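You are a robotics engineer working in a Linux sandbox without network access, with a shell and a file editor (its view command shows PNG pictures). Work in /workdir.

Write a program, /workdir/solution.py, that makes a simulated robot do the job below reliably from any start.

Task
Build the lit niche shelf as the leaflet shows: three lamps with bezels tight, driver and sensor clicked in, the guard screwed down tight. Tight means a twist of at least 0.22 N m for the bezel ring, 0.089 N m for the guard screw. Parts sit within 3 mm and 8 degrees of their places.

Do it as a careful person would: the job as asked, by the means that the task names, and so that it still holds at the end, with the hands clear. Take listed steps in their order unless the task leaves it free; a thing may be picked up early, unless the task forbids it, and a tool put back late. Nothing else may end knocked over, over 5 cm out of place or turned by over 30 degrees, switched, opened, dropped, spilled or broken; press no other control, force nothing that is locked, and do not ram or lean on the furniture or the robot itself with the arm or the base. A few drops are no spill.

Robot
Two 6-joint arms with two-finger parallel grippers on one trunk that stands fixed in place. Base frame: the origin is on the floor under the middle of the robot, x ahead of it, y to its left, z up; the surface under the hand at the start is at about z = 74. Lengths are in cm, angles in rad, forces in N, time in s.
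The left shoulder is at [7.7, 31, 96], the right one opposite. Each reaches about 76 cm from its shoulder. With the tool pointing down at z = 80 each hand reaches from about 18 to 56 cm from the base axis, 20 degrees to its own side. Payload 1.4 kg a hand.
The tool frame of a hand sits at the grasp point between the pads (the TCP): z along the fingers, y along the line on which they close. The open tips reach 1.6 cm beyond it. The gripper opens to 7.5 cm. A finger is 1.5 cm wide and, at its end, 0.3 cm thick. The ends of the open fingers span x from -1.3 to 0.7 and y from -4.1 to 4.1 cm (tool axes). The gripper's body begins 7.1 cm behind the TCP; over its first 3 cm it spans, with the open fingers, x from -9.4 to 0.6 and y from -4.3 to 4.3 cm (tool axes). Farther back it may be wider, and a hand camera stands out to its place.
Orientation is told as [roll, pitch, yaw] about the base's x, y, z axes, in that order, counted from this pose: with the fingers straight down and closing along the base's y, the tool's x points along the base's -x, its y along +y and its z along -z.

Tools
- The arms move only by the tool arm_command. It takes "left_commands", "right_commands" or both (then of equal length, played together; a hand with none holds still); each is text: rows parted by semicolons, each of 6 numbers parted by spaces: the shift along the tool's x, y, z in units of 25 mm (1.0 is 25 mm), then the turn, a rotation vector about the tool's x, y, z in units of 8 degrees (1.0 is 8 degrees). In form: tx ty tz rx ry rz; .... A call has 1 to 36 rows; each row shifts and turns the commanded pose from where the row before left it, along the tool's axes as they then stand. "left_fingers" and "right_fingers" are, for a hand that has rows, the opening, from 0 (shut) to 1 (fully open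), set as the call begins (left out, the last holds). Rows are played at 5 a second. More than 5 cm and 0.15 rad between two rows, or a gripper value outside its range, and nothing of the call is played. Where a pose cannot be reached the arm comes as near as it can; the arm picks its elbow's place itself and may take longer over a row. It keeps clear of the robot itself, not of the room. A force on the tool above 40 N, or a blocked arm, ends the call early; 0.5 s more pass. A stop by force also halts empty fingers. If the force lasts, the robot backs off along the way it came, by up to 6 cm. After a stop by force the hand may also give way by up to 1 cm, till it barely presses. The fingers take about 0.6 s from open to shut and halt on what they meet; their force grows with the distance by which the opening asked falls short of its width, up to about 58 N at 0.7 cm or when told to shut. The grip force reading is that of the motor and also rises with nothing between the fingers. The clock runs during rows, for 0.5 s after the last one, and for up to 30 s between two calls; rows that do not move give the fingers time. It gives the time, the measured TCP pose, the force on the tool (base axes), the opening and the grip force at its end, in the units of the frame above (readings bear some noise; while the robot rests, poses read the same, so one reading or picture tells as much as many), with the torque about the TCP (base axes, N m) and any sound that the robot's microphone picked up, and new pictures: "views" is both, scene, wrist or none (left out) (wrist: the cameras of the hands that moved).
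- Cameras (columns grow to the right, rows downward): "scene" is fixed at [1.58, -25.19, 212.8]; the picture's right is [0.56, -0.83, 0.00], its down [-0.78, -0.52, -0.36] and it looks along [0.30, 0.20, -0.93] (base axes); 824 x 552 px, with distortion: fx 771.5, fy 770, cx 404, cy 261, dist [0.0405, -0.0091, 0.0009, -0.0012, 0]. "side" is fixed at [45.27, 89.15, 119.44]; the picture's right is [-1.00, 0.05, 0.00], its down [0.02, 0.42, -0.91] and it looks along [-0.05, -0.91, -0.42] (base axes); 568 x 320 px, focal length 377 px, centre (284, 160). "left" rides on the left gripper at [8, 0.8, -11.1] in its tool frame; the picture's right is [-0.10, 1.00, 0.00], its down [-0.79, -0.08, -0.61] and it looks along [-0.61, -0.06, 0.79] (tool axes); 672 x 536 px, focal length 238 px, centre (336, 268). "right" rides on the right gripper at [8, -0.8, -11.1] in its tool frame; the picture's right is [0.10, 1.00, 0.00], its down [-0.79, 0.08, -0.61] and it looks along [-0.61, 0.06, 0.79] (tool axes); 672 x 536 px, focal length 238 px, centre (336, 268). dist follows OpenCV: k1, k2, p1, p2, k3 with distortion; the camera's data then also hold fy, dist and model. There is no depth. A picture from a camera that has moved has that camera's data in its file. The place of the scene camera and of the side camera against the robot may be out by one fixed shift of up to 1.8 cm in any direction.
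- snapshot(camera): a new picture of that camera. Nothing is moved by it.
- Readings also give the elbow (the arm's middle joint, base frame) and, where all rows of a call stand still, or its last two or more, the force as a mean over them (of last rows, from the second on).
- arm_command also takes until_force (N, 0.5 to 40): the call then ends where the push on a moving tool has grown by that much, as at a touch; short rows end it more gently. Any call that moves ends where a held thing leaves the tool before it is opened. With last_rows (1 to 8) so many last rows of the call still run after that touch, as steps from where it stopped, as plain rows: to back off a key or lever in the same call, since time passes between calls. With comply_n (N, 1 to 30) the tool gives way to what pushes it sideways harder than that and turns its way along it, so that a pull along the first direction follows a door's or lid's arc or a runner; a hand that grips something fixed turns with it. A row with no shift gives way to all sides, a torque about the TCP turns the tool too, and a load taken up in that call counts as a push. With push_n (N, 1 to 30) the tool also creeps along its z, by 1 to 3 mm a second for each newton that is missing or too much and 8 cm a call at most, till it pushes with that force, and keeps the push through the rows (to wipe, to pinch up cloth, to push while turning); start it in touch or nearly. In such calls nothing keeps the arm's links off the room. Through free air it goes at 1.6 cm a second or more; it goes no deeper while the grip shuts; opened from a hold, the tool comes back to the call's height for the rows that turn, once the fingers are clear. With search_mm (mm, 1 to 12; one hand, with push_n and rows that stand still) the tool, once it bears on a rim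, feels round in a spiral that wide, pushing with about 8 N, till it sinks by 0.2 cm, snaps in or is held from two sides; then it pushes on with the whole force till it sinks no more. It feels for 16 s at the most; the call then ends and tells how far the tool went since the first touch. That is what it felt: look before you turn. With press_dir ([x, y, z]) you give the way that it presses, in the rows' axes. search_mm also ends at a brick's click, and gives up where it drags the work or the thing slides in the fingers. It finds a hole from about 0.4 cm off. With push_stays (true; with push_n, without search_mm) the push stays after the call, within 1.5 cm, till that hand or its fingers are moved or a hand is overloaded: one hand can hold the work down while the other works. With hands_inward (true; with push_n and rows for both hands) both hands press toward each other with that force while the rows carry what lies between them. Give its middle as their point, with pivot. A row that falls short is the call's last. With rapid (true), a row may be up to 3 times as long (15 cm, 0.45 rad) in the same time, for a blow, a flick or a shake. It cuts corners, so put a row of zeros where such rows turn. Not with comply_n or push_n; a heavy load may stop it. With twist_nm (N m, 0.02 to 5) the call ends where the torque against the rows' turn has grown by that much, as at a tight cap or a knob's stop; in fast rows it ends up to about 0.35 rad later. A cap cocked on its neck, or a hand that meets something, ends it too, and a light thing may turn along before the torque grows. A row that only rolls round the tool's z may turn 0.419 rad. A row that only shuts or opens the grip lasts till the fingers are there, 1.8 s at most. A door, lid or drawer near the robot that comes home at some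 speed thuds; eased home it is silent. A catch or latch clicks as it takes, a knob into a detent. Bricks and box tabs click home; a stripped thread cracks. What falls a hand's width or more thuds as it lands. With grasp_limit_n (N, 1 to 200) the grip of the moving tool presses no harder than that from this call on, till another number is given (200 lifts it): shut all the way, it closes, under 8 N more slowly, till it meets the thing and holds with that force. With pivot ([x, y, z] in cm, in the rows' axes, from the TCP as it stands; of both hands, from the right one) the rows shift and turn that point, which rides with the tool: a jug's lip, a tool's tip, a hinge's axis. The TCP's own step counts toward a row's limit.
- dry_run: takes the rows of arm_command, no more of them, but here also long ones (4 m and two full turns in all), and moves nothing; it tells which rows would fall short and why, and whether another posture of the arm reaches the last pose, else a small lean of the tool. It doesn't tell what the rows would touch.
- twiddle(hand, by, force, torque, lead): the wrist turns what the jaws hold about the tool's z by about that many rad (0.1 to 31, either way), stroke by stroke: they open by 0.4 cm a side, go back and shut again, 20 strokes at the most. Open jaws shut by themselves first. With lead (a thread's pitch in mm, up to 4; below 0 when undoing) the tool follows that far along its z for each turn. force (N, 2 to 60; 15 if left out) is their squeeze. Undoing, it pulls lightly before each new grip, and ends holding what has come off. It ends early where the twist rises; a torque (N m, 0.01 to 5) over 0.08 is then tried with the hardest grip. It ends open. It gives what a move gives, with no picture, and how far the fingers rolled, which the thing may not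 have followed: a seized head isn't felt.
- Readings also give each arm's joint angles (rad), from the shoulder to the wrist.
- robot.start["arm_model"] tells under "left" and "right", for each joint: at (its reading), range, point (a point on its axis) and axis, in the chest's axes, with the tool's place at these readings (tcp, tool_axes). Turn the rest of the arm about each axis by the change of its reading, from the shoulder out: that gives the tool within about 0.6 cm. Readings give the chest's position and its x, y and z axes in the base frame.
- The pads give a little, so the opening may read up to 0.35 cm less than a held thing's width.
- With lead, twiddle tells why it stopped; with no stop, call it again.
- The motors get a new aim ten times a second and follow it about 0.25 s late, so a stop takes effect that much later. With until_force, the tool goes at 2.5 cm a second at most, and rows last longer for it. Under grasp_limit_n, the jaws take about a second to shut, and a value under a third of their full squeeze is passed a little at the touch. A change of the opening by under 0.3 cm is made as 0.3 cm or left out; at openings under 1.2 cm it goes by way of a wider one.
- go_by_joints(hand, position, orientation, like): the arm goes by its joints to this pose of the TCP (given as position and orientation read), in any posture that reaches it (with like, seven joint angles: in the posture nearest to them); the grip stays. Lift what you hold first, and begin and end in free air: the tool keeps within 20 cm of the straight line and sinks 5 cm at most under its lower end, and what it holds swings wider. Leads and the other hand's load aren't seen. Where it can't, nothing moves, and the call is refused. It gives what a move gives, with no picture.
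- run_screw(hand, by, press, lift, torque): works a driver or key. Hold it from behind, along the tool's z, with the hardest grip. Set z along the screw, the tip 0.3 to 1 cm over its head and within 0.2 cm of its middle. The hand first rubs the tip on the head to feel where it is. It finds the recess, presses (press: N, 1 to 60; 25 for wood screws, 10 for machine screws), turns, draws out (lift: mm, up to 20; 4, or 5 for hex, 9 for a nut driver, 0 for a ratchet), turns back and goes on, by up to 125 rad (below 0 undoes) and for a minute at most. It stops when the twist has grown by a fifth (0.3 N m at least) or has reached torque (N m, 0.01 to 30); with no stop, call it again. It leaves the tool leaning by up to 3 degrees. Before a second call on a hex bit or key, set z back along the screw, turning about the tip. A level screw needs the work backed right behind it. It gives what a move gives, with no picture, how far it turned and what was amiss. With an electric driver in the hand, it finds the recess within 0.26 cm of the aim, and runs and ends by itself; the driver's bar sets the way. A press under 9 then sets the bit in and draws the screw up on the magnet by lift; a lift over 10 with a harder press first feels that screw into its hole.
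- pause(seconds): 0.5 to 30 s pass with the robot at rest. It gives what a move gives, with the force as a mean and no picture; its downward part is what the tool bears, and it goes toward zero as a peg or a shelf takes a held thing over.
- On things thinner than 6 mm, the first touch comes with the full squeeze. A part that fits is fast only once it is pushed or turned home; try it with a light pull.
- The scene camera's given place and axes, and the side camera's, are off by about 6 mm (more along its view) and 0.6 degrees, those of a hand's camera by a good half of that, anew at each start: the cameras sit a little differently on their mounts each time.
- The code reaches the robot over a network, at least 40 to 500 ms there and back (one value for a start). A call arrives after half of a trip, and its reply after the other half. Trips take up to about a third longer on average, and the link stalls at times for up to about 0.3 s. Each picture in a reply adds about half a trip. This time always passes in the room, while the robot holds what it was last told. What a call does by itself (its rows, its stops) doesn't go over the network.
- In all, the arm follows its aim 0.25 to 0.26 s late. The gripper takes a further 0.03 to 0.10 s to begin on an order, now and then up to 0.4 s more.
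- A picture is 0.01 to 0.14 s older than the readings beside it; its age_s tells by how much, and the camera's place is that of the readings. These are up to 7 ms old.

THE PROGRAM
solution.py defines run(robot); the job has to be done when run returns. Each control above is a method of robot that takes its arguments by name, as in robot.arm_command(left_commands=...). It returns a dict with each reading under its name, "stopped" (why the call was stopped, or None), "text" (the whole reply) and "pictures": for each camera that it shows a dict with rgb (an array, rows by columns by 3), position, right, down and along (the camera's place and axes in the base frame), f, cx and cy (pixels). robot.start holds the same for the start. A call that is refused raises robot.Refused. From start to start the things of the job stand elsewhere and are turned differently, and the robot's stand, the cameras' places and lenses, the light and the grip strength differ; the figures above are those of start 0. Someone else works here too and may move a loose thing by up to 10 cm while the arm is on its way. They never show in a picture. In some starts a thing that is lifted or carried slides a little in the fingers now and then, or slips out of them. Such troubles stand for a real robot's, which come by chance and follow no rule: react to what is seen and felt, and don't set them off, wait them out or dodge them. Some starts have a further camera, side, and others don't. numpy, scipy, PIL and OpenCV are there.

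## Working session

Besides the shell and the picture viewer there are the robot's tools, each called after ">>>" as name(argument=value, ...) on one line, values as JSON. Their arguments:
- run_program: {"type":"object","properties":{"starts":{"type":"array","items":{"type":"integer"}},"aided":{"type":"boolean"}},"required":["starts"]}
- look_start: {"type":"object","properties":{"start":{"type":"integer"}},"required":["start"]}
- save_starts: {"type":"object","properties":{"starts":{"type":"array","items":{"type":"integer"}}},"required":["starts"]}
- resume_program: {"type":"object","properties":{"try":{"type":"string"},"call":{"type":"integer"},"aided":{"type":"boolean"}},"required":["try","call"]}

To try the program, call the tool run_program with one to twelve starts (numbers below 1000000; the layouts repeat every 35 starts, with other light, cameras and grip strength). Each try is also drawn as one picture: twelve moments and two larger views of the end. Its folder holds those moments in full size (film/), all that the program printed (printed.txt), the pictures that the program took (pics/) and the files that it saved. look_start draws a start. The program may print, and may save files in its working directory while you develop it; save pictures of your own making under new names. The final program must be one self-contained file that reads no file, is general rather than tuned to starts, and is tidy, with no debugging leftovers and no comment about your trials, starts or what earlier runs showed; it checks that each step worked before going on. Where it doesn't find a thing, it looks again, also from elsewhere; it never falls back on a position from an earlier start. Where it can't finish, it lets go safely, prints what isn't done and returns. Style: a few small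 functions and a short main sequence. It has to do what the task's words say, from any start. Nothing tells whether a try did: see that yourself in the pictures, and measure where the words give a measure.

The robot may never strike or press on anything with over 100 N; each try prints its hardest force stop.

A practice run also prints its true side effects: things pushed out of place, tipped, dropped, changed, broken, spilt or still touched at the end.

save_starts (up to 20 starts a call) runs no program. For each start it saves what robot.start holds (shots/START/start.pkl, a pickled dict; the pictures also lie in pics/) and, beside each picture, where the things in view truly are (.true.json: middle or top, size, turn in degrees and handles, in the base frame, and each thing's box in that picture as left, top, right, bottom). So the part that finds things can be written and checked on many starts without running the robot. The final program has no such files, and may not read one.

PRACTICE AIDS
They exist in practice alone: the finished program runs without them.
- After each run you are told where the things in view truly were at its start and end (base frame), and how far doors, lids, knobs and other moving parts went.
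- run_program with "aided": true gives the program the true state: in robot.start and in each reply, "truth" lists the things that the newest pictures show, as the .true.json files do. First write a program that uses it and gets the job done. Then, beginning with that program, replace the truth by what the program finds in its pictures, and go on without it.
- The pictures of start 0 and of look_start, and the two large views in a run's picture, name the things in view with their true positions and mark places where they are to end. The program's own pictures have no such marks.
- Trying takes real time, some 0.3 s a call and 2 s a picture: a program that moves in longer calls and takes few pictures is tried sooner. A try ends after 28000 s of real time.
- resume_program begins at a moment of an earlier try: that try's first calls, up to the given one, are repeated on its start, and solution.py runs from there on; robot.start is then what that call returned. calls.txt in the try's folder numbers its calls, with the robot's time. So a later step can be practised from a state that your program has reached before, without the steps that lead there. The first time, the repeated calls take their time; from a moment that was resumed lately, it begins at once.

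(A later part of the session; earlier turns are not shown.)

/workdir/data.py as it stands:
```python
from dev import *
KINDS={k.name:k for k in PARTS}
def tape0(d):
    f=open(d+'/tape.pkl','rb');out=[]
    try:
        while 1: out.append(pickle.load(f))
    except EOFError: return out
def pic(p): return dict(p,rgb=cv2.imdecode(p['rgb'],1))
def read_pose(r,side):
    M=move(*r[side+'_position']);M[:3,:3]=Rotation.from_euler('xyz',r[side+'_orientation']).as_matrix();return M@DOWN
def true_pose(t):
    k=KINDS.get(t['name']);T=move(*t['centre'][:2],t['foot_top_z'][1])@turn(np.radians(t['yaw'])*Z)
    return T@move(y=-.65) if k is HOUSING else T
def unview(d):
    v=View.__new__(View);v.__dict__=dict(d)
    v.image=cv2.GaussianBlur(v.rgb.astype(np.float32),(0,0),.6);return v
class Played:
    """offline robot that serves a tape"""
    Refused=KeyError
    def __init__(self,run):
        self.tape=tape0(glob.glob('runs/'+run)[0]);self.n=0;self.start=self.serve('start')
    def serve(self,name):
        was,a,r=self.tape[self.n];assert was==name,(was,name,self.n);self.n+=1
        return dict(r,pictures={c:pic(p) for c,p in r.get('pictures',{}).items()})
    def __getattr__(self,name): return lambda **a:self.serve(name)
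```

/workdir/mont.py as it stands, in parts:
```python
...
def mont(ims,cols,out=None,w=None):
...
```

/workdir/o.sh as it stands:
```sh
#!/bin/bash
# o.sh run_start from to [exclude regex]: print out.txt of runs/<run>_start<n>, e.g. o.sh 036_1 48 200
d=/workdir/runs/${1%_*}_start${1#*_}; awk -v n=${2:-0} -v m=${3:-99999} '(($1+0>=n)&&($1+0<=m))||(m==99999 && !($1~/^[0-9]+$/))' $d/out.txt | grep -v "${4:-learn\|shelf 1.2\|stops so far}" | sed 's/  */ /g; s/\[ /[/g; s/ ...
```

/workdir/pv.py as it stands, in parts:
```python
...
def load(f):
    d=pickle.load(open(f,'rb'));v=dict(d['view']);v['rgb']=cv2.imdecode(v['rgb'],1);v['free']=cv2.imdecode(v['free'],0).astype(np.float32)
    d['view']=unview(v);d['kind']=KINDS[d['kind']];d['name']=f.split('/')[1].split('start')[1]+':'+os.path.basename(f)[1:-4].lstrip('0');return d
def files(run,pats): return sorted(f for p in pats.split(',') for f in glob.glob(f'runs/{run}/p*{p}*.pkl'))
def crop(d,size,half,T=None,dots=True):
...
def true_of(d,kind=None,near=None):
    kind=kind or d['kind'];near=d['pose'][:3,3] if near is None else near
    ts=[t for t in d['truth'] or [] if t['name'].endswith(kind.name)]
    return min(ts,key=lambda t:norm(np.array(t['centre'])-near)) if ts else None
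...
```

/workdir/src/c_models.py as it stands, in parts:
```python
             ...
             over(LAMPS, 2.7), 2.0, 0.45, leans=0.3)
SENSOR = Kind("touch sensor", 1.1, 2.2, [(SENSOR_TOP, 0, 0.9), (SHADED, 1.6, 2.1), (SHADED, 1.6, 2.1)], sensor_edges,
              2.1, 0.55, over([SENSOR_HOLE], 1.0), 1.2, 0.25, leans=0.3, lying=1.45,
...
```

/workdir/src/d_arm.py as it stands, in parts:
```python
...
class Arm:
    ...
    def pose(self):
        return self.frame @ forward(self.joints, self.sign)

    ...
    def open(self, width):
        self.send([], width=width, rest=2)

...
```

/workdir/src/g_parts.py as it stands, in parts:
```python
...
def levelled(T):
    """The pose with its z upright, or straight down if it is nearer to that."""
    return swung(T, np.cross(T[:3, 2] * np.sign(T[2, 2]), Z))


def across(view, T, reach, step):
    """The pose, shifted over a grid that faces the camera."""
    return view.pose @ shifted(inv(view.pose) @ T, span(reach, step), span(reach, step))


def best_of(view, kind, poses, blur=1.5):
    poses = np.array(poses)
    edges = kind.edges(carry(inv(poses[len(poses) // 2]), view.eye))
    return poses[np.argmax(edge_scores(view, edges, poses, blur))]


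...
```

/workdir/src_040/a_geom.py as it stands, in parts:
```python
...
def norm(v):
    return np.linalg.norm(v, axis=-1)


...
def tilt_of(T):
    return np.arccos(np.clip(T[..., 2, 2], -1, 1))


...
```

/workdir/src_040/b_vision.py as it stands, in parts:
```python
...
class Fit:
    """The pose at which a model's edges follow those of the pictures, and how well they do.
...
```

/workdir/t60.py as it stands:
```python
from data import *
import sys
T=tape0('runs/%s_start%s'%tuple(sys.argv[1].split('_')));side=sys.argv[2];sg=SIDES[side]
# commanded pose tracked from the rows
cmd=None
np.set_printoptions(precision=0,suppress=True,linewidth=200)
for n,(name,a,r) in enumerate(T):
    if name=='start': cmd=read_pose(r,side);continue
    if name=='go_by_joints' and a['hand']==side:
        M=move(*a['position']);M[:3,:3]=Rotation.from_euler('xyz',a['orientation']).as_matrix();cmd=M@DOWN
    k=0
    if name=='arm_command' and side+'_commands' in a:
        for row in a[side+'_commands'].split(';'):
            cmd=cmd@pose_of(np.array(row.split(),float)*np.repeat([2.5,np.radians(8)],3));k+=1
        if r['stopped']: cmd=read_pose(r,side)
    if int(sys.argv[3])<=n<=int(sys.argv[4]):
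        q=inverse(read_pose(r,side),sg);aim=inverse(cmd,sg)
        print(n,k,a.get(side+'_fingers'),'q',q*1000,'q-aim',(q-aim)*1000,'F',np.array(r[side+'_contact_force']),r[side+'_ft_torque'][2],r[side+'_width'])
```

```bash
cd /workdir && ./o.sh 041_13 125 175 | sed 's/the commanded pose.*//' | cut -c1-200 | head -50; python3 t60.py 041_13 right 138 150 | cut -c1-150
```

```text
 132 settle guard screw [0.6 4.6 4.6 8.] [42. -39.6 75.7]
 132 settle guard screw [17.5 42.3 219.1 24.9] [41.9 -39.5 75.7]
 132 examine guard screw right [41.9 -39.5 74.7] 0.53 [0. -0. 0.1] tilt 0.0
 132 plan guard screw [41.9 -39.5 75.7] tilt 0.0 right direct 2.5 best 2.5 take 1.1 hand tilt 30.0 None
 134 track guard screw 0.74 [0.1 -0.1 -0.] tilt 0.0
 134 settle guard screw [0.6 4.6 4.6 8.] [42. -39.6 75.8]
 136 track guard screw 0.77 [-0.3 0. 0.] tilt 0.0
 136 settle guard screw [18.2 71.4 283.4 10.1] [41.8 -39.6 74.9]
 138 rehearse [1.5 -0.2 2.2 0.2 -0.5 0.1]
 139 rehearse [-0.1 0.2 0. 0.3 -0.1 -0.1]
 140 lowered [-0.2 -0.5 3.9 -0.1 0.1 -0.1]
 142 shut 0.29 10.1
 144 ! 396.4 right ['stopped in row 21 (right hand): the force on the tool passed its limit at 40 N (the readings are from after the stop); 
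 144 TROUBLE the right arm was stopped: stopped in row 21 (right hand): the force on the tool passed its limit at 40 N (the readings are from after the stop); the command
 145 ! 397.6 right ['right hand out of reach, approached as far as the arm can: row 1 (row 1: joint 4 at its end (1 is at the shoulder); short by 2.4 cm and 0.105 rad)']
 148 ! 403.6 right ['stopped in row 9 (right hand): the force on the tool passed its limit at 40 N (the readings are from after the stop); 
 148 TROUBLE in recovery the right arm was stopped: stopped in row 9 (right hand): the force on the tool passed its limit at 40 N (the readings are from after the stop); 
 149 ! 404.7 right ['right hand out of reach, approached as far as the arm can: row 1 (row 1: joint 4 at its end (1 is at the shoulder); short by 2.6 cm and 0.105 rad)']
 152 ! 411.0 right ['the right forearm leant on something, up to 34 N', 'hardest press of base, trunk or arm so far: 31 N', 'stopped in row 10 (right hand): the arm was b
 152 TROUBLE in recovery the right arm was stopped: stopped in row 10 (right hand): the arm was blocked (forearm on something outside); 
 153 ! 412.2 right ['right hand out of reach, approached as far as the arm can: row 1 (row 1: joint 4 at its end (1 is at the shoulder); short by 2.5 cm and 0.122 rad)', 
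 155 ! 415.5 right ['hardest press of base, trunk or arm so far: 31 N']
 156 ! 418.3 right ['the right forearm leant on something, up to 13 N', 'hardest press of base, trunk or arm so far: 31 N', 'stopped in row 10 (right hand): the arm was b
 156 TROUBLE in recovery the right arm was stopped: stopped in row 10 (right hand): the arm was blocked (forearm on something outside); 
 157 ! 419.6 right ['right hand out of reach, approached as far as the arm can: row 1 (row 1: joint 4 at its end (1 is at the shoulder); short by 1.2 cm and 0.07 rad)', '
 157 TROUBLE the right arm was stopped: out of reach
 158 ! 420.7 right ['right hand out of reach, approached as far as the arm can: row 1 (row 1: joint 4 at its end (1 is at the shoulder); short by 1.2 cm and 0.017 rad)', 
 160 ! 424.0 right ['hardest press of base, trunk or arm so far: 31 N']
 161 ! 426.8 right ['the right forearm leant on something, up to 13 N', 'hardest press of base, trunk or arm so far: 31 N', 'stopped in row 9 (right hand): the arm was bl
 161 TROUBLE in recovery the right arm was stopped: stopped in row 9 (right hand): the arm was blocked (forearm on something outside); 
 162 ! 428.0 right ['right hand out of reach, approached as far as the arm can: row 1 (row 1: joint 4 at its end (1 is at the shoulder); short by 1.1 cm and 0.035 rad)', 
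 164 ! 431.2 right ['hardest press of base, trunk or arm so far: 31 N']
 165 ! 434.1 right ['the right forearm leant on something, up to 34 N', 'hardest press of base, trunk or arm so far: 31 N', 'stopped in row 10 (right hand): the arm was b
 165 TROUBLE in recovery the right arm was stopped: stopped in row 10 (right hand): the arm was blocked (forearm on something outside); 
 166 ! 435.3 right ['right hand out of reach, approached as far as the arm can: row 1 (row 1: joint 4 at its end (1 is at the shoulder); short by 2.3 cm and 0.122 rad)', 
 168 ! 438.5 right ['hardest press of base, trunk or arm so far: 31 N']
 169 ! 441.5 right ['the right forearm leant on something, up to 34 N', 'hardest press of base, trunk or arm so far: 31 N', 'stopped in row 10 (right hand): the arm was b
 169 TROUBLE in recovery the right arm was stopped: stopped in row 10 (right hand): the arm was blocked (forearm on something outside); 
 170 ! 442.6 right ['right hand out of reach, approached as far as the arm can: row 1 (row 1: joint 4 at its end (1 is at the shoulder); short by 0.8 cm and 0.122 rad)', 
 170 TROUBLE the right arm was stopped: out of reach
 171 ! 443.8 right ['right hand out of reach, approached as far as the arm can: row 1 (row 1: joint 4 at its end (1 is at the shoulder); short by 2.4 cm and 0.122 rad)', 
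 173 ! 447.0 right ['hardest press of base, trunk or arm so far: 31 N']
 174 ! 450.0 right ['the right forearm leant on something, up to 35 N', 'hardest press of base, trunk or arm so far: 32 N', 'stopped in row 10 (right hand): the arm was b
 174 TROUBLE in recovery the right arm was stopped: stopped in row 10 (right hand): the arm was blocked (forearm on something outside); 
 175 ! 451.2 right ['right hand out of reach, approached as far as the arm can: row 1 (row 1: joint 4 at its end (1 is at the shoulder); short by 2.3 cm and 0.122 rad)', 
138 11 None q [   51.   909.  1603.   880.  2043. -1160.] q-aim [-3. -9.  3. -4. -2. -4.] F [ 1. -0.  0.] -0.02 2.41
139 11 None q [   52.   915.  1601.   884.  2040. -1156.] q-aim [-4. -8.  1. -0. -6. -3.] F [1. 0. 1.] -0.02 2.41
140 15 None q [   52.   935.  1597.   871.  2046. -1154.] q-aim [ -3. -14.  -2.  13.  -1.  -1.] F [-2.  0.  2.] 0.0 2.42
141 2 None q [   54.   936.  1598.   869.  2051. -1154.] q-aim [ -1. -23.   0.  19.   3.  -0.] F [-2. -0.  5.] -0.02 2.41
142 4 0.0 q [   56.   942.  1599.   867.  2068. -1156.] q-aim [  1. -18.   1.  17.  20.  -2.] F [-2.  0.  4.] -0.01 0.29
143 2 None q [   55.   899.  1609.   908.  2070. -1152.] q-aim [-0.  1. 10. -8. -0.  1.] F [ 1. -1. -0.] -0.03 0.29
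144 21 None q [  189.  1143.  1525.  1700.  1873. -1240.] q-aim [0. 0. 0. 0. 0. 0.] F [ 6. -0. 16.] -0.49 0.29
145 5 None q [  189.  1143.  1525.  1699.  1873. -1240.] q-aim [ -29.  171. -178.  168.   28.  -14.] F [ 4.  1. 16.] -0.5 0.29
146 0 None q [  214.   934.  1707.  1539.  1849. -1232.] q-aim [-3.  3. -3.  8.  4. -5.] F [ 3.  0. -2.] 0.01 0.31
147 3 None q [  236.   841.  1810.  1527.  1831. -1223.] q-aim [ 0.  9. -3. -4.  1. -4.] F [ 2.  0. -2.] -0.02 0.31
148 9 None q [  103.  1134.  1583.  1704.  1962. -1253.] q-aim [0. 0. 0. 0. 0. 0.] F [ 4. -1. 17.] -0.49 0.31
149 5 None q [  103.  1133.  1585.  1703.  1961. -1253.] q-aim [ -38.  172. -170.  172.   34.  -14.] F [ 4. -1. 15.] -0.42 0.31
150 0 None q [  138.   935.  1756.  1542.  1927. -1244.] q-aim [-3.  7. -6. 11.  0. -6.] F [ 0. -1. -1.] 0.05 0.31
```

```bash
cd /workdir && ./o.sh 041_0 201 293 'learn\|shelf 1.2\|rehearse' | sed 's/the commanded pose.*//' | cut -c1-140 | head -48; echo; ./o.sh 041_24 150 330 'learn\|shelf 1.2\|rehearse' | sed 's/the commanded pose.*//' | cut -c1-140 | head -90
```

```text
 201 track light module 0.99 [-0.1 -0.1 0.] tilt 0.0
 201 check light module [-0.5 -0.5 0.] 0.4635941749401695 [0.1 0.1 -1.2]
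 201 ## module1 OK 71
 201 ===== module2 at 526 02:22:11 cpu 35
 206 examine light module left [47.8 39.4 76.1] 0.98 [-0.1 -0.3 0.] tilt 0.0
 206 plan light module [47.6 39.1 77.3] tilt 0.0 left direct 0.1 best 0.1 take 0.0 hand tilt 0.0 None
 208 track light module 1.0 [-0. -0. -0.] tilt 0.0
 211 track light module 0.72 [0.1 0. -0.3] tilt 0.0
 212 lowered [0.1 0.4 -0.9 0.2 -0.2 0.2]
 214 shut 4.11 29.1
 217 load True 0.87 62 [1.2 0.1 -6.7 0.1 -0.3 -0.]
 221 load False 0.96 68 [0.1 -0.1 0. 0.2 0.1 0.1]
 222 off seat [1. 0.2 4.9] [-0. -0. 0.2]
 224 load False 0.96 68 [0. -0. 0.2 0. 0.3 0.1]
 224 off seat [0.4 -1. 5.4] [0.4 0.9 -0.6]
 228 load False 0.97 69 [-0. -0.1 -0.1 0.3 -0. 0.1]
 229 off seat [1. 0.1 5.4] [-0.3 0. 0.1]
 231 load False 0.94 67 [0.1 -0.1 0.2 -0. 0.3 0.]
 231 off seat [0.5 -1. 5.4] [0.1 0.5 -0.4]
 234 load False 0.97 69 [-0.1 0. -0.1 0.2 -0. 0.1]
 235 off seat [-0.1 -0.8 4.9] [-0.2 -0.1 0.2]
 237 load False 0.94 67 [0.1 -0. 0.1 -0.1 0.2 0.]
 237 off seat [-0.1 -1.5 5.6] [0.1 0.4 -0.3]
 241 load False 0.97 69 [-0. 0. -0.1 0.2 -0. 0.2]
 242 off seat [0.3 -0.1 5.1] [0.1 0.2 -0.]
 244 load False 0.94 67 [0.1 -0.1 0. -0.1 0.2 -0.]
 244 off seat [0.7 -0.5 5.5] [0.4 0.5 -0.6]
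 248 load False 0.94 67 [0.1 0. -0.2 0.3 -0. 0.1]
 249 off seat [-0.2 -0.1 5.] [-0. 0.2 -0.1]
 251 load False 0.96 68 [0.1 -0. 0.1 -0.2 0.2 -0.1]
 251 off seat [-0.1 -1.4 5.9] [0. 0.5 -0.3]
 255 load False 0.97 69 [-0. 0. -0.1 0.2 -0.1 0.1]
 256 off seat [0.9 -0.6 5.4] [0.1 0.1 -0.1]
 258 load False 0.94 67 [0.1 -0. -0. -0.1 0.1 -0.]
 258 off seat [0.1 -1.5 6.] [0.1 0.5 -0.4]
 258 TROUBLE the light module does not go in
 269 scene shelf 0.7204301075268817
 272 examine light module left [32.8 51. 75.] 0.99 [0.2 0. -0.2] tilt 0.0
 272 plan light module [33. 51. 76.] tilt 0.0 left direct 0.0 best 0.0 take 0.0 hand tilt 0.0 None
 274 track light module 0.99 [-0.1 0. 0.1] tilt 0.0
 277 track light module 0.95 [-0.1 0.1 0.3] tilt 0.0
 278 lowered [-0.7 -0.2 0.7 0. 0.1 -0.1]
 280 shut 4.02 27.2
 283 load False 0.93 67 [0.1 0.1 -0.2 0.4 -0.1 1.3]
 287 load False 0.97 70 [0.1 -0.1 -0.1 0.5 -0.1 0.3]
 288 off seat [0.1 0.4 0.9] [-0. -0.2 0.1]
 289 load False 0.94 68 [-0. 0. 0.3 0.1 0.2 0.1]
 289 off seat [-1. -0.7 1.] [-0.1 -0.1 -0.1]

 150 off seat [0.2 0.7 -1.] [-0.3 -0.1 0.]
 151 load False 0.95 77 [0. -0. -0.1 -0.2 -0.3 0.]
 151 off seat [0.1 -0.2 -0.6] [-0.1 -0.4 -0.2]
 155 track lamp housing 0.91 [0. -0.1 -0.1] tilt 0.0
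 155 check lamp housing [0.1 -0.9 0.] -0.7557677667163887 [0.1 -0.3 -0.5]
 155 ## housing2 OK 59
 155 ===== module0 at 380 02:19:18 cpu 28
 160 examine light module left [58.8 30. 76.1] 0.98 [-0.3 -0.1 -0.1] tilt 0.0
 160 plan light module [58.5 29.9 77.2] tilt 0.0 left direct 1.2 best 1.2 take 0.9 hand tilt 0.0 None
 162 track light module 0.98 [-0.1 -0. -0.] tilt 0.0
 164 track light module 0.59 [-0. 0. -0.3] tilt 0.0
 165 lowered [1.1 0.1 3.4 -0.2 -0.2 -0.2]
 168 shut 4.09 29.7
 171 load True 0.86 59 [-1.9 -0.2 -2.2 0.1 -6.1 -0.2]
 175 load False 0.75 52 [0.2 -0. -0.3 0.1 0. -0.]
 176 off seat [0.5 0. 4.] [0.1 -0.1 0.1]
 178 load False 0.74 50 [0.1 -0. -0.2 0. 0. -0.]
 178 off seat [0.7 -1.1 4.2] [-0. -0.1 -0.4]
 180 load False 0.76 52 [0.1 0. -0.2 0. 0. 0.1]
 181 off seat [0.8 0. 4.7] [0.1 -0.2 -0.]
 183 load False 0.74 50 [0.1 -0. -0.1 0. 0.1 -0.1]
 183 off seat [0.3 -0.7 4.7] [0.2 -0.1 -0.4]
 186 load False 0.75 51 [0.1 -0. -0.2 0. 0. 0.1]
 187 off seat [-0.3 0.8 5.5] [0.3 -0.2 -0.1]
 189 load False 0.78 53 [0.1 0. 0. -0. 0.1 0.1]
 189 off seat [-0.3 -0.7 4.9] [-0.2 0. -0.3]
 193 load False 0.78 53 [0. 0. -0.1 -0. 0.1 -0.1]
 194 off seat [2.2 0.6 4.9] [0.1 -0.2 0.]
 196 load False 0.76 52 [0.1 -0.1 0. 0.1 0.2 0.1]
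 196 off seat [2.7 -0.7 4.9] [0.1 -0.1 -0.6]
 200 load False 0.78 53 [0. 0.1 -0.1 -0. 0. -0.1]
 201 off seat [0.3 -0.3 4.9] [0.1 -0.2 0.]
 203 load False 0.75 51 [0.1 -0. -0.1 0. 0. -0.]
 203 off seat [0.3 -0.5 5.1] [-0.4 -0. -0.]
 207 load False 0.76 52 [0.1 0.1 -0.1 -0.1 0.1 0.]
 208 off seat [1.1 -1.5 5.9] [0.2 -0.3 0.1]
 210 load False 0.76 52 [0.1 -0.1 0.1 -0. 0.2 0.1]
 210 off seat [0.6 -1.1 5.1] [-0.4 0.3 -0.5]
 210 TROUBLE the light module does not go in
 221 scene shelf 0.8140243902439024
 224 examine light module left [40.7 58.9 75.1] 1.0 [-0.3 0. -1.6] tilt 0.0
 224 plan light module [40.4 58.9 74.7] tilt 0.0 left direct 15.8 best 15.8 take 14.1 hand tilt 6.0 None
 226 track light module 0.99 [0.2 -0.3 0.1] tilt 0.0
 229 track light module 0.79 [-0. 0. -0.] tilt 0.0
 230 lowered [-0.1 -0.3 1.3 -0.1 0.2 0.2]
 231 ! 592.6 left ['heard: thud, thud, thud']
 231 shut 0.0 12.1
 231 TROUBLE the fingers did not get the light module
 237 scene shelf 0.8140243902439024
 240 examine light module left [40.6 58.6 73.6] 0.08 [-0.2 -2.3 1.6] tilt 50.0
 242 examine light module left [52.3 32. 76.1] 0.99 [-0.1 0.2 0.1] tilt 0.0
 242 plan light module [52.3 32.2 77.4] tilt 0.0 left direct 0.3 best 0.3 take 0.1 hand tilt 0.0 None
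 244 track light module 0.99 [-0.1 -0. 0.] tilt 0.0
 247 track light module 0.66 [-0. -0.2 -0.1] tilt 0.0
 248 lowered [-0.8 1.2 -0. -0.1 0.2 0.4]
 250 shut 4.09 29.1
 254 load False 0.97 70 [-2.5 0. -0.8 0.1 -0.3 -0.3]
 256 load False 0.99 71 [0.3 0. -0.4 0. -0.1 0.]
 257 off seat [0.6 -0.7 0.7] [0.1 -0.4 -0.1]
 258 load False 0.97 70 [0.2 -0. -0.2 -0. -0.1 -0.]
 258 off seat [0.3 -0.8 0.9] [0. -0.4 -0.1]
 262 track light module 0.93 [0. 0. 0.] tilt 0.0
 262 check light module [0.3 0.2 0.] 0.21724053231821472 [-0.1 -0.1 -0.4]
 262 ## module0 OK 282
 262 ===== module1 at 661 02:26:56 cpu 47
 267 examine light module left [54.3 55.5 75.2] 0.89 [-0.3 -0.1 0.] tilt 8.0
 267 plan light module [54. 55.6 76.4] tilt 8.0 left direct 3.1 best 3.1 take 2.3 hand tilt 4.0 None
 269 track light module 0.94 [-0.1 -0. 0.3] tilt 0.0
 272 track light module 0.88 [0. -0. -0.] tilt 0.0
 273 lowered [0.3 0. 1.3 -0.1 -0.2 -0.1]
 275 shut 4.09 28.4
 278 load False 0.82 59 [-0.7 0. -0.9 0.1 -0.3 0.1]
 280 load False 0.85 61 [0.3 0. -0.5 0.2 -0.3 0.]
 281 off seat [1.5 -0. 6.8] [-0.4 -0.2 0.2]
 283 load False 0.93 67 [0.3 0.1 -0.6 -0.1 -0.4 -0.]
 283 off seat [0.6 0.4 8.7] [-0.8 -0.8 -0.8]
 286 load False 0.93 67 [0.3 -0. -0.5 -0.1 -0.3 -0.]
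 287 off seat [1.9 0.1 8.7] [-0.7 0.1 0.]
 289 load False 0.93 67 [0.2 0. -0.2 -0. -0.2 -0.]
 289 off seat [-0.1 0.8 9.5] [-0.9 -1. -0.7]
 292 load False 0.96 69 [0.1 0. -0.3 -0.1 -0.2 -0.]
 293 off seat [2.1 2.1 8.9] [-0.7 -0.2 0.]
 295 load False 0.92 66 [0. 0. -0.2 -0.1 -0.2 -0.1]
 295 off seat [0.3 2.5 4.7] [-0.5 -0.8 -0.6]
 299 load False 0.92 66 [0.1 0. -0. -0.2 -0.1 -0.]
 300 off seat [2.5 -0.5 10.6] [-0.8 -0.3 0.1]
 302 load False 0.93 67 [0.1 0. -0.1 -0.1 -0.1 -0.]
 302 off seat [0.6 -0.3 11.3] [-1. -1.1 -0.6]
 306 load False 0.93 67 [0.1 0. -0.1 -0.2 -0.1 -0.1]
 307 off seat [2.1 1.1 9.3] [-0.2 -0.6 -0.]
```

```bash
cd /workdir && rm -f v/a.png; python3 - <<'E'
from pv import *
ims=[]
for run,calls in (('041_start0',(208,211,217,224)),('041_start24',(162,164,171,178,226,229,269,272,278,283,295,302))):
    for c in calls:
        d=load(glob.glob(f'runs/{run}/p{c:04d}*')[0]);ims.append(crop(d,250,85))
        t=true_of(d);print(d['name'],d['pose'][:3,3],t and (t['centre'],t['foot_top_z'],t['tilt']))
d=load(glob.glob(f'runs/041_start24/p0224*')[0]);ims.append(cv2.resize(d['view'].rgb[...,::-1],(313,250)))
mont(ims,6,'v/a.png')
E
```

```text
0:208_high_module [47.637 39.096 77.307] ([47.8, 38.8, 76.2], [75.0, 77.4], 0)
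0:211_hover_module [47.632 39.074 77.295] ([47.8, 38.8, 76.2], [75.0, 77.4], 0)
0:217_sight_module [37.358  9.785 82.076] ([37.3, 9.6, 81.5], [80.3, 82.7], 0)
0:224_sight_module [37.363  9.719 79.369] ([37.5, 9.7, 78.3], [77.0, 79.5], 0)
24:162_high_module [58.514 29.942 77.227] ([58.7, 29.9, 76.1], [74.9, 77.3], 0)
24:164_hover_module [58.45  29.913 77.209] ([58.7, 29.9, 76.1], [74.9, 77.3], 0)
24:171_sight_module [41.652  0.55  82.204] ([41.6, 0.6, 81.7], [80.4, 82.9], 0)
24:178_sight_module [41.821  0.506 79.319] ([41.5, 0.6, 78.4], [77.0, 79.9], 7)
24:226_high_module [40.397 58.874 74.708] ([40.7, 58.5, 73.6], [72.4, 74.8], 0)
24:229_hover_module [40.599 58.615 74.763] ([40.6, 58.5, 73.6], [72.4, 74.8], 0)
24:269_high_module [53.983 55.58  76.401] ([54.0, 55.3, 75.3], [73.9, 76.8], 7)
24:272_hover_module [53.909 55.559 76.741] ([54.0, 55.3, 75.3], [73.9, 76.8], 7)
24:278_sight_module [41.856  9.943 81.829] ([42.0, 9.8, 80.7], [79.2, 82.2], 7)
24:283_sight_module [42.023 10.144 79.57 ] ([42.1, 10.1, 78.4], [76.9, 79.8], 5)
24:295_sight_module [42.002 10.403 79.312] ([42.0, 10.3, 77.8], [76.4, 79.2], 4)
24:302_sight_module [42.091 10.09  79.899] ([42.0, 10.0, 78.5], [77.1, 79.9], 4)
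```

View /workdir/v/a.png

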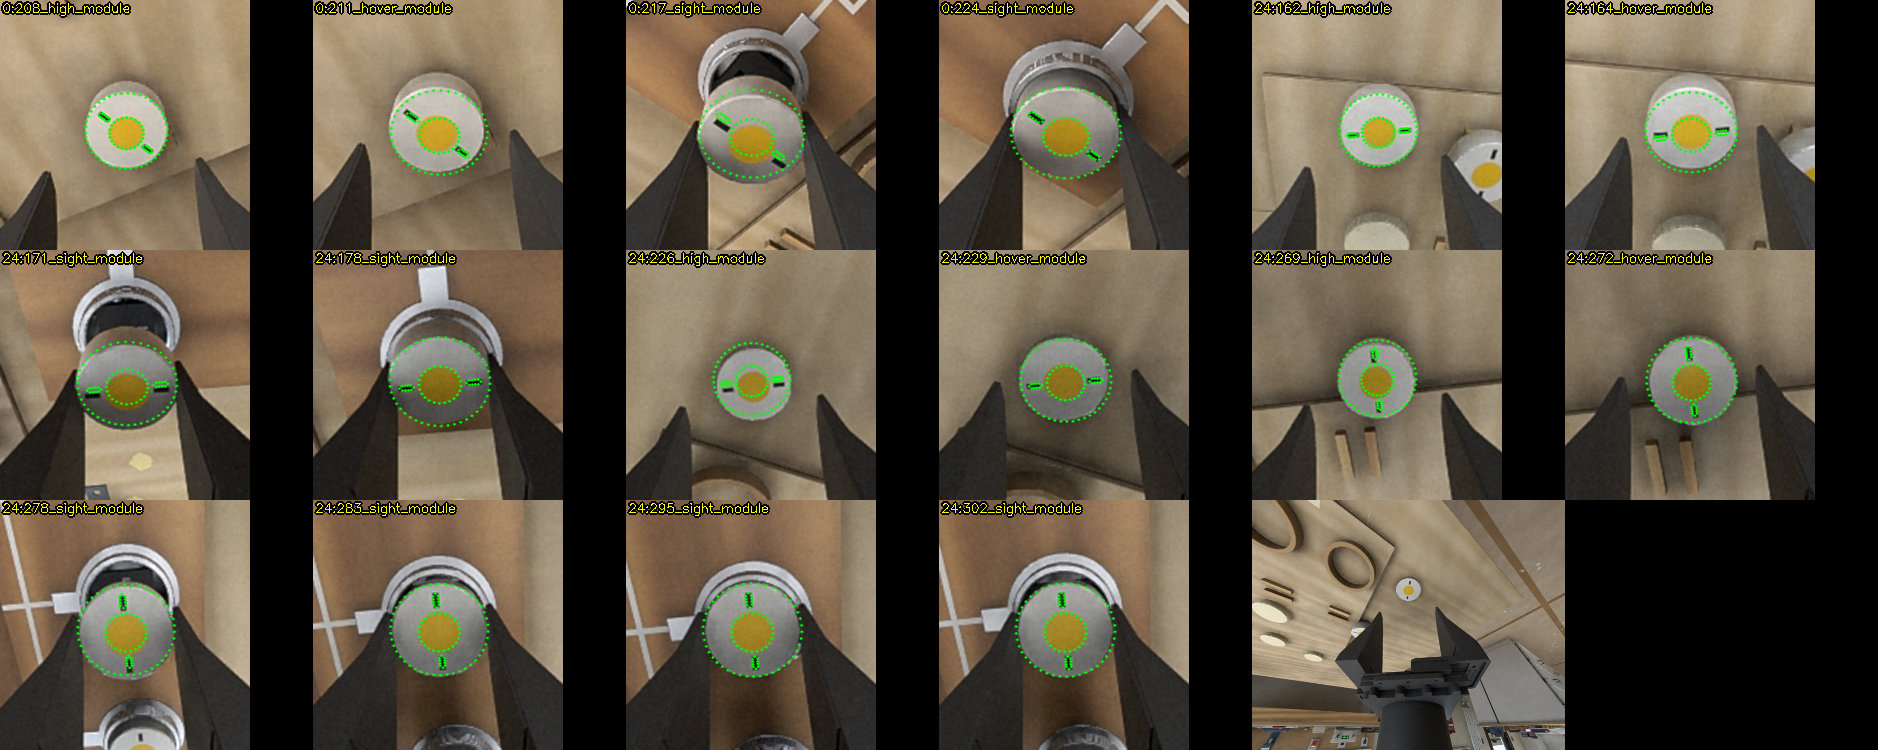

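```bash
cd /workdir && python3 t60.py 041_24 left 209 219 | cut -c1-150; cat > t63.py <<'E'
from pv import *
import collections
R=collections.defaultdict(list)
for run in ('041_start*','036_start*'):
  for f in files(run,'examine,high,hover'):
    if f.endswith(('screw.pkl','shelf.pkl','sensor.pkl')): continue
    d=load(f);k=d['kind'];t=true_of(d)
    if not t or norm(np.array(t['centre'][:2])-d['pose'][:2,3])>1.5: continue
    v=d['view'];T=best_of(v,k,across(v,d['pose'],.6,.1));lean=.02+k.leans/3
    fit=Fit([v],k.edges,T,[.5]*3+[lean,lean,.2 if k.ways else 1e-4],(4,3,2,2),scale=.003)
    flat=Fit([v],k.edges,levelled(fit.pose),[.5]*3+[.006,.006,.2 if k.ways else 1e-4],(3,2,2),scale=.003)
    name=os.path.basename(f).split('_')[1]
    R[k.name,name].append((t['tilt'],np.degrees(tilt_of(fit.pose)),fit.share,flat.score/fit.score,fit.pose[2,3]-t['foot_top_z'][1],flat.pose[2,3]-t['foot_top_z'][1],d['name']))
pickle.dump(dict(R),open('/tmp/R63.pkl','wb'))
for key in sorted(R):
    a=np.array([r[:6] for r in R[key]]);fl=a[a[:,0]<1];ti=a[a[:,0]>=1]
    print(key,len(fl),'tilt est p50/90/max',np.percentile(fl[:,1],[50,90,100]).round(1),'ratio min',np.percentile(fl[:,3],[0,5]).round(2),'z free',fl[:,4].mean().round(2),fl[:,4].std().round(2),'z flat',fl[:,5].mean().round(2),fl[:,5].std().round(2),'| tilted',[(int(x[0]),round(x[1],1),round(x[3],2)) for x in ti][:7])
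E
python3 t63.py 2>&1 | sed 's/np.float64//g; s/[()]//g' | cut -c1-260
```

```text
209 26 None q [ 604. 1220.  666. 1343. 1471.  600.] q-aim [ -0. -11.  -4.   7.  -1. -10.] F [ 6. -2.  3.] -0.05 4.09
210 1 None q [ 604. 1219.  670. 1341. 1471.  602.] q-aim [ -0. -12.  -1.   5.  -1.  -8.] F [ 2. -1.  3.] -0.04 4.09
211 5 None q [ 602. 1110.  750. 1375. 1472.  602.] q-aim [  2.  -2.  34. -32.  -4.  -0.] F [ 4. -3. -1.] -0.03 4.09
212 0 None q [ 601. 1099.  755. 1389. 1472.  601.] q-aim [-1.  7.  7. -6. -1.  0.] F [ 0. -1. -1.] 0.02 4.09
213 3 None q [ 599. 1025.  832. 1390. 1472.  602.] q-aim [-2.  4.  7. -7. -0.  3.] F [-4.  2. -1.] 0.01 4.09
214 32 None q [-834.  933. 1206. 1032. 1445. 1294.] q-aim [ -1.   4. -13.  11.   2.  -5.] F [-1. -0.  0.] -0.01 4.09
215 15 None q [-838.  977. 1258.  927. 1440. 1293.] q-aim [-4. -9.  4. -1. -2. -5.] F [-1.  0.  0.] 0.0 4.09
216 2 None q [-839.  978. 1262.  926. 1440. 1293.] q-aim [-3.  1.  4. -1. -1.  0.] F [ 1.  0. -1.] 0.0 4.09
217 2 0.7733333333333333 q [-839.  979. 1256.  933. 1440. 1293.] q-aim [-3.  2. -1.  6. -1.  0.] F [-1. -2.  0.] -0.01 5.81
218 4 None q [-839.  927. 1239. 1008. 1441. 1293.] q-aim [ -2.   2.  16. -14.  -0.  -1.] F [ 2.  1. -1.] 0.02 5.81
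219 16 None q [-897.  160. 1934. 1048. 1527.  -54.] q-aim [-2.  7. -8.  1. -5.  1.] F [3. 4. 0.] 0.02 5.81
'bezel ring', 'examine' 27 tilt est p50/90/max [1.4 1.6 1.8] ratio min [0.98 0.99] z free 0.06 0.14 z flat 0.01 0.14 | tilted [12, 13.1, 0.39, 13, 13.9, 0.38]
'bezel ring', 'high' 27 tilt est p50/90/max [1.5 1.8 3.7] ratio min [0.95 0.97] z free 0.09 0.17 z flat 0.05 0.18 | tilted [12, 13.1, 0.51, 13, 14.1, 0.63]
'bezel ring', 'hover' 27 tilt est p50/90/max [1.5 1.9 3.6] ratio min [0.96 0.97] z free 0.07 0.17 z flat 0.03 0.17 | tilted [12, 12.9, 0.44, 13, 14.1, 0.53]
'diffuser', 'examine' 47 tilt est p50/90/max [0.5 0.9 1.5] ratio min [0.97 0.98] z free -0.14 0.11 z flat -0.14 0.11 | tilted [12, 11.7, 0.22, 18, 17.4, 0.27, 16, 15.3, 0.34, 12, 12.0, 0.43, 11, 10.1, 0.5, 12, 11.7, 0.27, 14, 12.9, 0.21]
'diffuser', 'high' 23 tilt est p50/90/max [0.8 1.4 3.5] ratio min [0.95 0.97] z free -0.14 0.14 z flat -0.12 0.14 | tilted [12, 10.9, 0.31, 18, 17.6, 0.37, 16, 15.1, 0.45, 12, 12.4, 0.43, 11, 10.9, 0.48, 12, 11.7, 0.25, 14, 13.1, 0.29]
'diffuser', 'hover' 23 tilt est p50/90/max [0.8 1.8 2.3] ratio min [0.95 0.95] z free -0.15 0.14 z flat -0.13 0.14 | tilted [12, 11.4, 0.24, 18, 17.0, 0.27, 16, 14.7, 0.38, 12, 12.2, 0.31, 11, 10.6, 0.4, 12, 11.5, 0.22, 14, 13.2, 0.21]
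'driver guard', 'examine' 35 tilt est p50/90/max [2.7 3.1 3.4] ratio min [0.9 0.9] z free -0.63 0.43 z flat -0.68 0.46 | tilted []
'driver guard', 'high' 11 tilt est p50/90/max [0.8 0.9 1.1] ratio min [0.99 0.99] z free -0.08 0.08 z flat -0.08 0.09 | tilted []
'driver guard', 'hover' 11 tilt est p50/90/max [0.5 0.9 1. ] ratio min [0.99 0.99] z free -0.09 0.1 z flat -0.09 0.1 | tilted []
'lamp housing', 'examine' 25 tilt est p50/90/max [1.6 2.5 2.8] ratio min [0.92 0.93] z free -0.11 0.08 z flat -0.04 0.06 | tilted [8, 6.9, 0.81, 18, 17.5, 0.44]
'lamp housing', 'high' 25 tilt est p50/90/max [2.2 3.5 4.7] ratio min [0.88 0.9 ] z free -0.09 0.1 z flat -0.03 0.09 | tilted [8, 7.4, 0.78, 18, 20.8, 0.72]
'lamp housing', 'hover' 25 tilt est p50/90/max [1.6 3.4 4.8] ratio min [0.91 0.92] z free -0.13 0.1 z flat -0.08 0.09 | tilted [8, 9.7, 0.63, 18, 22.3, 0.56]
'light module', 'examine' 28 tilt est p50/90/max [0.9 1.4 1.6] ratio min [0.98 0.99] z free -0.02 0.12 z flat -0.06 0.12 | tilted [18, 18.3, 0.56, 18, 18.5, 0.7, 31, 31.4, 0.12, 18, 18.0, 0.45, 7, 7.9, 0.66, 7, 7.2, 0.83, 7, 7.2, 0.81]
'light module', 'high' 22 tilt est p50/90/max [0.8 2.  2.3] ratio min [0.97 0.98] z free -0.05 0.13 z flat -0.08 0.13 | tilted [18, 18.8, 0.59, 18, 17.0, 0.55, 31, 35.5, 0.47, 18, 17.9, 0.48, 7, 7.4, 0.88, 44, 45.0, 0.45, 1, 2.4, 0.98]
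'light module', 'hover' 22 tilt est p50/90/max [0.9 1.8 2.7] ratio min [0.97 0.98] z free -0.05 0.11 z flat -0.06 0.12 | tilted [18, 19.0, 0.53, 18, 16.5, 0.56, 31, 34.7, 0.38, 18, 18.1, 0.47, 7, 8.7, 0.84, 44, 44.7, 0.48, 1, 1.4, 0.99]
'plug-in driver', 'examine' 11 tilt est p50/90/max [1.2 2.1 2.2] ratio min [0.98 0.98] z free -0.21 0.4 z flat -0.17 0.46 | tilted [1, 3.2, 0.95]
'plug-in driver', 'high' 9 tilt est p50/90/max [0.8 1.8 2.4] ratio min [0.98 0.98] z free 0.02 0.1 z flat 0.02 0.11 | tilted [1, 2.1, 0.96]
'plug-in driver', 'hover' 9 tilt est p50/90/max [0.2 1.5 2.1] ratio min [0.99 0.99] z free -0.02 0.09 z flat -0.02 0.09 | tilted [1, 1.6, 0.96]
```

```bash
cd /workdir && for s in 7 22 0; do echo == $s; awk '/===== sensor/{f=1} f' runs/041_start$s/out.txt | grep -v 'learn\|shelf 1.2\|rehearse\|settle\|scene shelf' | sed 's/  */ /g; s/\[ /[/g; s/ \]/]/g; s/the commanded pose.*//; s/np.float64//; s/touch sensor//; s/array//' | cut -c1-150 | head -34; done
```

```text
== 7
 808 ===== sensor0 at 2062 03:05:54 cpu 99
 813 examine  right [44.3 -39.4 75.1] 0.88 [0.3 0.5 0.1] tilt 174.0
 813 plan  [44.5 -38.8 74.1] tilt 174.0 right direct inf best 17.7 take 2.9 hand tilt 48.0 (([28.2, -34.9, 75.2]), (83.0))
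 815 track  0.81 [0.1 -0.1 0.5] tilt 180.0
 817 track  0.64 [-0.6 0.2 0.4] tilt 180.0
 821 lowered [0. 0.4 4.2 0.1 -0. 0.2]
 824 shut 2.05 30.5
 835 examine  right [28.6 -36.3 76.] 0.56 [0. -0.9 -0.6] tilt 164.0
 837 examine  right [28. -37.4 75.1] 0.47 [0.5 0.3 0.3] tilt 163.0
 839 examine  right [45.1 -11.7 76.] 0.44 [1.2 0.9 -0.1] tilt 76.0
 841 examine  right [42.7 -11.7 76.] 0.29 [2.1 1.3 0.1] tilt 93.0
 864 examine  right [29. -37.2 75.1] 0.35 [-0.9 0.2 0.2] tilt 22.0
 866 examine  right [45.5 -11.2 76.] 0.42 [0.9 0.2 -0.1] tilt 75.0
 868 examine  right [44.6 -21.2 76.] 0.5 [-0.8 0.9 -0.] tilt 89.0
 870 examine  right [31.9 -19.8 76.] 0.37 [1.4 2.4 0.1] tilt 98.0
 872 examine  right [32.1 -13.7 76.] 0.28 [0.3 -2.2 0.1] tilt 95.0
 874 examine  right [43.9 -12.4 76.] 0.41 [2.5 1.5 -0.] tilt 86.0
 876 examine  right [32.1 -26. 76.] 0.4 [1.1 1.2 0.2] tilt 100.0
 880 examine  left [32.1 37.8 76.] 0.42 [0.7 2.1 -0.] tilt 85.0
 884 examine  right [76.9 -49.4 75.1] 0.37 [-2.8 2.5 0.1] tilt 175.0
 886 examine  right [68.7 -49.2 75.1] 0.28 [1.9 2. 0.] tilt 180.0
 888 examine  right [57.9 -17.2 76.] 0.35 [0.2 1.3 0.2] tilt 15.0
 892 examine  left [78.7 39. 75.1] 0.43 [2.7 -0.4 -0.] tilt 85.0
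 894 examine  left [83. 39. 75.1] 0.32 [-1.7 -0.6 -0.] tilt 70.0
 898 examine  right [51.9 -56.1 75.1] 0.14 [1.8 -1.5 -0.] tilt 84.0
 902 examine  left [74.1 11.2 75.1] 0.18 [1.1 -3.1 0.] tilt 0.0
 906 examine  right [57.8 -56.1 75.1] 0.19 [-2.2 -1.7 0.2] tilt 23.0
 910 examine  left [81.2 39.2 75.1] 0.4 [0. -0.6 -0.] tilt 85.0
 914 examine  right [57.4 -20.5 76.] 0.53 [-0.6 1.9 0.2] tilt 46.0
 914 TROUBLE no loose  is in sight
 923 examine  right [28. -37.4 75.1] 0.51 [0.6 0.3 0.3] tilt 162.0
 925 examine  right [45.1 -11.7 76.] 0.41 [1.2 0.8 -0.1] tilt 76.0
 927 examine  right [42.7 -11.7 76.] 0.31 [2.1 1.2 0.1] tilt 93.0
 950 examine  right [28.8 -37.2 75.1] 0.31 [1.6 0.1 0.] tilt 92.0
== 22
 758 ===== sensor0 at 2086 02:54:10 cpu 146
 763 examine  right [50.9 -48.2 75.1] 0.93 [0.5 0.3 0.1] tilt 173.0
 763 plan  [51.3 -47.8 74.1] tilt 173.0 right direct inf best 17.5 take 2.7 hand tilt 47.0 (([33. , -46.9, 75.2]), (83.0))
 765 track  0.84 [-0. -0. 0.1] tilt 176.0
 767 track  0.65 [0.1 -0. 0.] tilt 180.0
 770 lowered [-0.3 -0.9 6. 0.1 -0.1 -0.3]
 771 TROUBLE the fingers met something beside the 
 780 examine  right [51.5 -48. 75.2] 0.88 [-0.1 0.1 0.1] tilt 173.0
 780 plan  [51.3 -47.8 74.1] tilt 173.0 right direct inf best 20.6 take 1.1 hand tilt 30.0 (([32. , -41.9, 75.1]), (106.0))
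 782 track  0.86 [-0. -0. 0.1] tilt 175.0
 784 track  0.85 [-0. 0. 0.] tilt 174.0
 788 lowered [0.3 -0.6 1.2 -0.1 -0.1 -0.1]
 790 shut 2.07 27.7
 801 examine  right [33.2 -41.2 76.3] 0.59 [0.6 0. -1.2] tilt 85.0
 803 examine  right [33.3 -41.2 75.1] 0.5 [0.5 -0. -0.] tilt 87.0
 805 examine  right [50.1 -21.4 76.] 0.43 [1.1 0.4 -0.] tilt 85.0
 807 examine  right [47.6 -21.4 76.] 0.31 [2. 0.8 0.1] tilt 98.0
 830 examine  right [33.8 -41. 75.1] 0.5 [0. -0.2 -0.] tilt 84.0
 832 examine  right [36.9 -35.1 76.] 0.4 [1. 0.4 0.2] tilt 100.0
 834 examine  right [48.6 -31.2 76.] 0.29 [2.6 1.3 -0.1] tilt 74.0
 836 examine  right [36.9 -33. 76.] 0.37 [1. -1.8 0.2] tilt 99.0
 838 examine  right [48.4 -23.5 76.] 0.43 [2.7 2.2 -0.] tilt 88.0
 840 examine  right [36.9 -25.9 76.] 0.37 [1. -1.2 0.1] tilt 97.0
 842 examine  right [36.9 -23.9 76.] 0.3 [0.4 0.8 -0.1] tilt 76.0
 844 examine  right [36.9 -27.6 76.] 0.4 [0.9 0.1 0.2] tilt 101.0
 846 examine  right [82.7 -18.4 75.1] 0.19 [-0.5 -0.3 0.1] tilt 11.0
 850 examine  left [38.4 30.7 76.] 0.53 [0.4 1.5 -0.] tilt 89.0
 852 examine  left [38.4 36.6 76.] 0.44 [0.9 -2.3 -0.] tilt 82.0
 854 examine  left [73.5 23. 75.1] 0.37 [2.9 1.6 -0.] tilt 84.0
 858 examine  right [83.5 -24.3 75.1] 0.36 [3.9 0.2 -0.1] tilt 76.0
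 860 examine  right [72.2 -30.9 75.1] 0.28 [3.5 -1.3 0.] tilt 180.0
 862 examine  right [77.1 -58.6 75.1] 0.39 [-2.3 3.3 0.] tilt 180.0
 866 examine  left [78.6 16.6 75.1] 0.49 [-3.9 -1.4 0.2] tilt 171.0
 870 examine  right [82.2 -14.4 75.1] 0.22 [-0.6 -1.3 0.1] tilt 11.0
== 0
1362 ===== sensor0 at 3667 04:17:16 cpu 125
1367 examine  right [49.9 -48.8 75.1] 0.88 [0.3 1.3 0.1] tilt 174.0
1367 plan  [50.1 -47.4 74.1] tilt 174.0 right direct inf best 23.9 take 2.4 hand tilt 43.0 (([48.5, -14.8, 75.1]), (106.0))
1369 track  0.79 [0. 0.1 0.1] tilt 175.0
1371 track  0.67 [0. -0.1 0.] tilt 180.0
1375 lowered [-0.5 0.3 2.4 0.2 0.3 -0.]
1378 shut 2.07 27.8
1390 examine  right [48.7 -13.6 75.3] 0.66 [1.7 0.6 -0.2] tilt 85.0
1392 examine  right [50.1 -13.7 75.1] 0.67 [0.3 0.7 -0.] tilt 86.0
1394 examine  right [45.8 -21.8 76.] 0.4 [0.7 0.7 -0.] tilt 80.0
1396 examine  right [43.6 -21.5 76.] 0.31 [1.5 1. 0.] tilt 92.0
1419 examine  right [49.9 -13.4 75.1] 0.61 [0.5 0.5 -0.] tilt 87.0
1421 examine  right [32.4 -33.2 76.] 0.4 [0.7 1. -0.] tilt 88.0
1423 examine  right [51.1 -11.9 75.1] 0.59 [-0.7 -1.1 -0.] tilt 87.0
1425 examine  right [33.6 -28.8 76.] 0.39 [-1.5 1.2 -0.] tilt 82.0
1427 examine  right [33.6 -22.7 76.] 0.37 [-0.8 1.9 -0.] tilt 79.0
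1429 examine  right [44.1 -31. 76.] 0.3 [2.4 1.2 -0.] tilt 73.0
1431 examine  right [45.1 -28.6 76.] 0.34 [1.4 -1.5 -0.] tilt 71.0
1433 examine  right [32.1 -34.9 76.] 0.39 [1.2 0.3 0.2] tilt 99.0
1437 examine  left [32.6 30.2 76.] 0.48 [0.4 1.6 0.] tilt 91.0
1439 examine  left [32.1 36.1 76.] 0.47 [1.5 -2. -0.] tilt 72.0
1443 examine  right [78.6 -56.8 75.1] 0.33 [2.3 0.3 0.] tilt 180.0
1445 examine  right [74.1 -56.8 75.1] 0.35 [-2.9 2. 0.] tilt 180.0
1447 examine  right [73.1 -64.5 75.1] 0.48 [-2.1 0.2 0.] tilt 180.0
1449 examine  right [69.7 -64.5 75.1] 0.63 [0.5 0. 0.1] tilt 173.0
1451 examine  right [51.9 -63.7 75.1] 0.19 [0.7 -2. -0.] tilt 85.0
1453 examine  right [58.2 -28.8 76.] 0.29 [0.4 2.8 0.2] tilt 34.0
1455 examine  right [57.9 -34.6 76.] 0.4 [1.1 -1.8 0.] tilt 67.0
1459 examine  left [79.9 24.2 75.1] 0.43 [3.6 -2. 0.] tilt 90.0
1461 examine  left [51.6 36.4 76.] 0.35 [-2.1 -2.2 0.] tilt 91.0
1463 examine  left [55.2 68.3 75.1] 0.14 [0.7 2.2 -0.] tilt 86.0
1463 TROUBLE no loose  is in sight
1472 examine  right [50.1 -13.7 75.1] 0.84 [0.2 0.8 -0.] tilt 85.0
1472 plan  [50.4 -14. 75.2] tilt 85.0 right direct 12.4 best 8.7 take 2.3 hand tilt 43.0 (([30.8, -10.8, 76.2]), (0.0))
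```

```bash
cd /workdir && rm -f v/a.png; python3 - <<'E'
from pv import *
ims=[]
for run,calls in (('041_start7',(813,815,817,835,837,864,923)),('041_start22',(763,765,767,784,801,803,830)),('041_start0',(1367,1371,1390,1392,1419,1449,1472))):
    for c in calls:
        d=load(glob.glob(f'runs/{run}/p{c:04d}*')[0]);t=true_of(d);print(d['name'],d['pose'][:3,3].round(1),np.degrees(tilt_of(d['pose'])).round(),t and (t['centre'],t['foot_top_z'],t['tilt'],t['yaw']))
        ims.append(np.vstack([crop(d,210,40),crop(d,210,40,dots=False)]))
mont(ims,7,'v/a.png')
E
```

```text
7:813_examine_sensor [ 44.6 -38.8  74. ] 174.0 ([44.8, -38.5, 75.1], [74.0, 76.2], 180, 165.0)
7:815_high_sensor [ 44.5 -38.8  74.1] 174.0 ([44.8, -38.5, 75.1], [74.0, 76.2], 180, 165.0)
7:817_hover_sensor [ 45.3 -39.1  74. ] 180.0 ([44.8, -38.5, 75.1], [74.0, 76.2], 180, 165.0)
7:835_examine_sensor [ 29.2 -37.1  72.7] 164.0 ([28.9, -36.5, 75.0], [73.4, 76.6], 74, -137.0)
7:837_examine_sensor [ 29.2 -36.9  73. ] 163.0 ([28.9, -36.5, 75.0], [73.4, 76.6], 74, -137.0)
7:864_examine_sensor [ 29.1 -37.1  75.2] 22.0 ([28.9, -36.5, 75.0], [73.4, 76.6], 74, -137.0)
7:923_examine_sensor [ 29.4 -36.9  73. ] 162.0 ([28.9, -36.5, 75.0], [73.4, 76.6], 74, -137.0)
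22:763_examine_sensor [ 51.4 -47.8  74. ] 173.0 ([51.7, -47.9, 75.1], [74.0, 76.2], 180, -56.0)
22:765_high_sensor [ 51.3 -47.8  74.1] 173.0 ([51.7, -47.9, 75.1], [74.0, 76.2], 180, -56.0)
22:767_hover_sensor [ 51.4 -47.9  74.1] 176.0 ([51.7, -47.9, 75.1], [74.0, 76.2], 180, -56.0)
22:784_hover_sensor [ 51.4 -47.9  74.1] 175.0 ([51.7, -47.9, 75.1], [74.0, 76.2], 180, -56.0)
22:801_examine_sensor [ 33.7 -42.3  74.5] 85.0 ([33.9, -41.1, 75.1], [74.0, 76.3], 90, 163.0)
22:803_examine_sensor [ 33.7 -42.3  74.6] 87.0 ([33.9, -41.1, 75.1], [74.0, 76.3], 90, 163.0)
22:830_examine_sensor [ 33.7 -42.3  74.5] 84.0 ([33.9, -41.1, 75.1], [74.0, 76.3], 90, 163.0)
0:1367_examine_sensor [ 49.8 -47.3  74.7] 174.0 ([50.3, -47.8, 75.1], [74.0, 76.2], 180, 146.0)
0:1371_hover_sensor [ 50.2 -47.3  74.1] 175.0 ([50.3, -47.8, 75.1], [74.0, 76.2], 180, 146.0)
0:1390_examine_sensor [ 50.5 -14.1  75.1] 85.0 ([50.3, -13.3, 75.1], [73.8, 76.4], 90, 6.0)
0:1392_examine_sensor [ 50.9 -13.9  74.5] 86.0 ([50.3, -13.3, 75.1], [73.8, 76.4], 90, 6.0)
0:1419_examine_sensor [ 50.8 -13.8  74.5] 87.0 ([50.3, -13.3, 75.1], [73.8, 76.4], 90, 6.0)
0:1449_examine_sensor [ 68.5 -63.8  75.1] 173.0 ([50.3, -13.3, 75.1], [73.8, 76.4], 90, 6.0)
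0:1472_examine_sensor [ 50.8 -13.8  74.5] 85.0 ([50.3, -13.3, 75.1], [73.8, 76.4], 90, 6.0)
```

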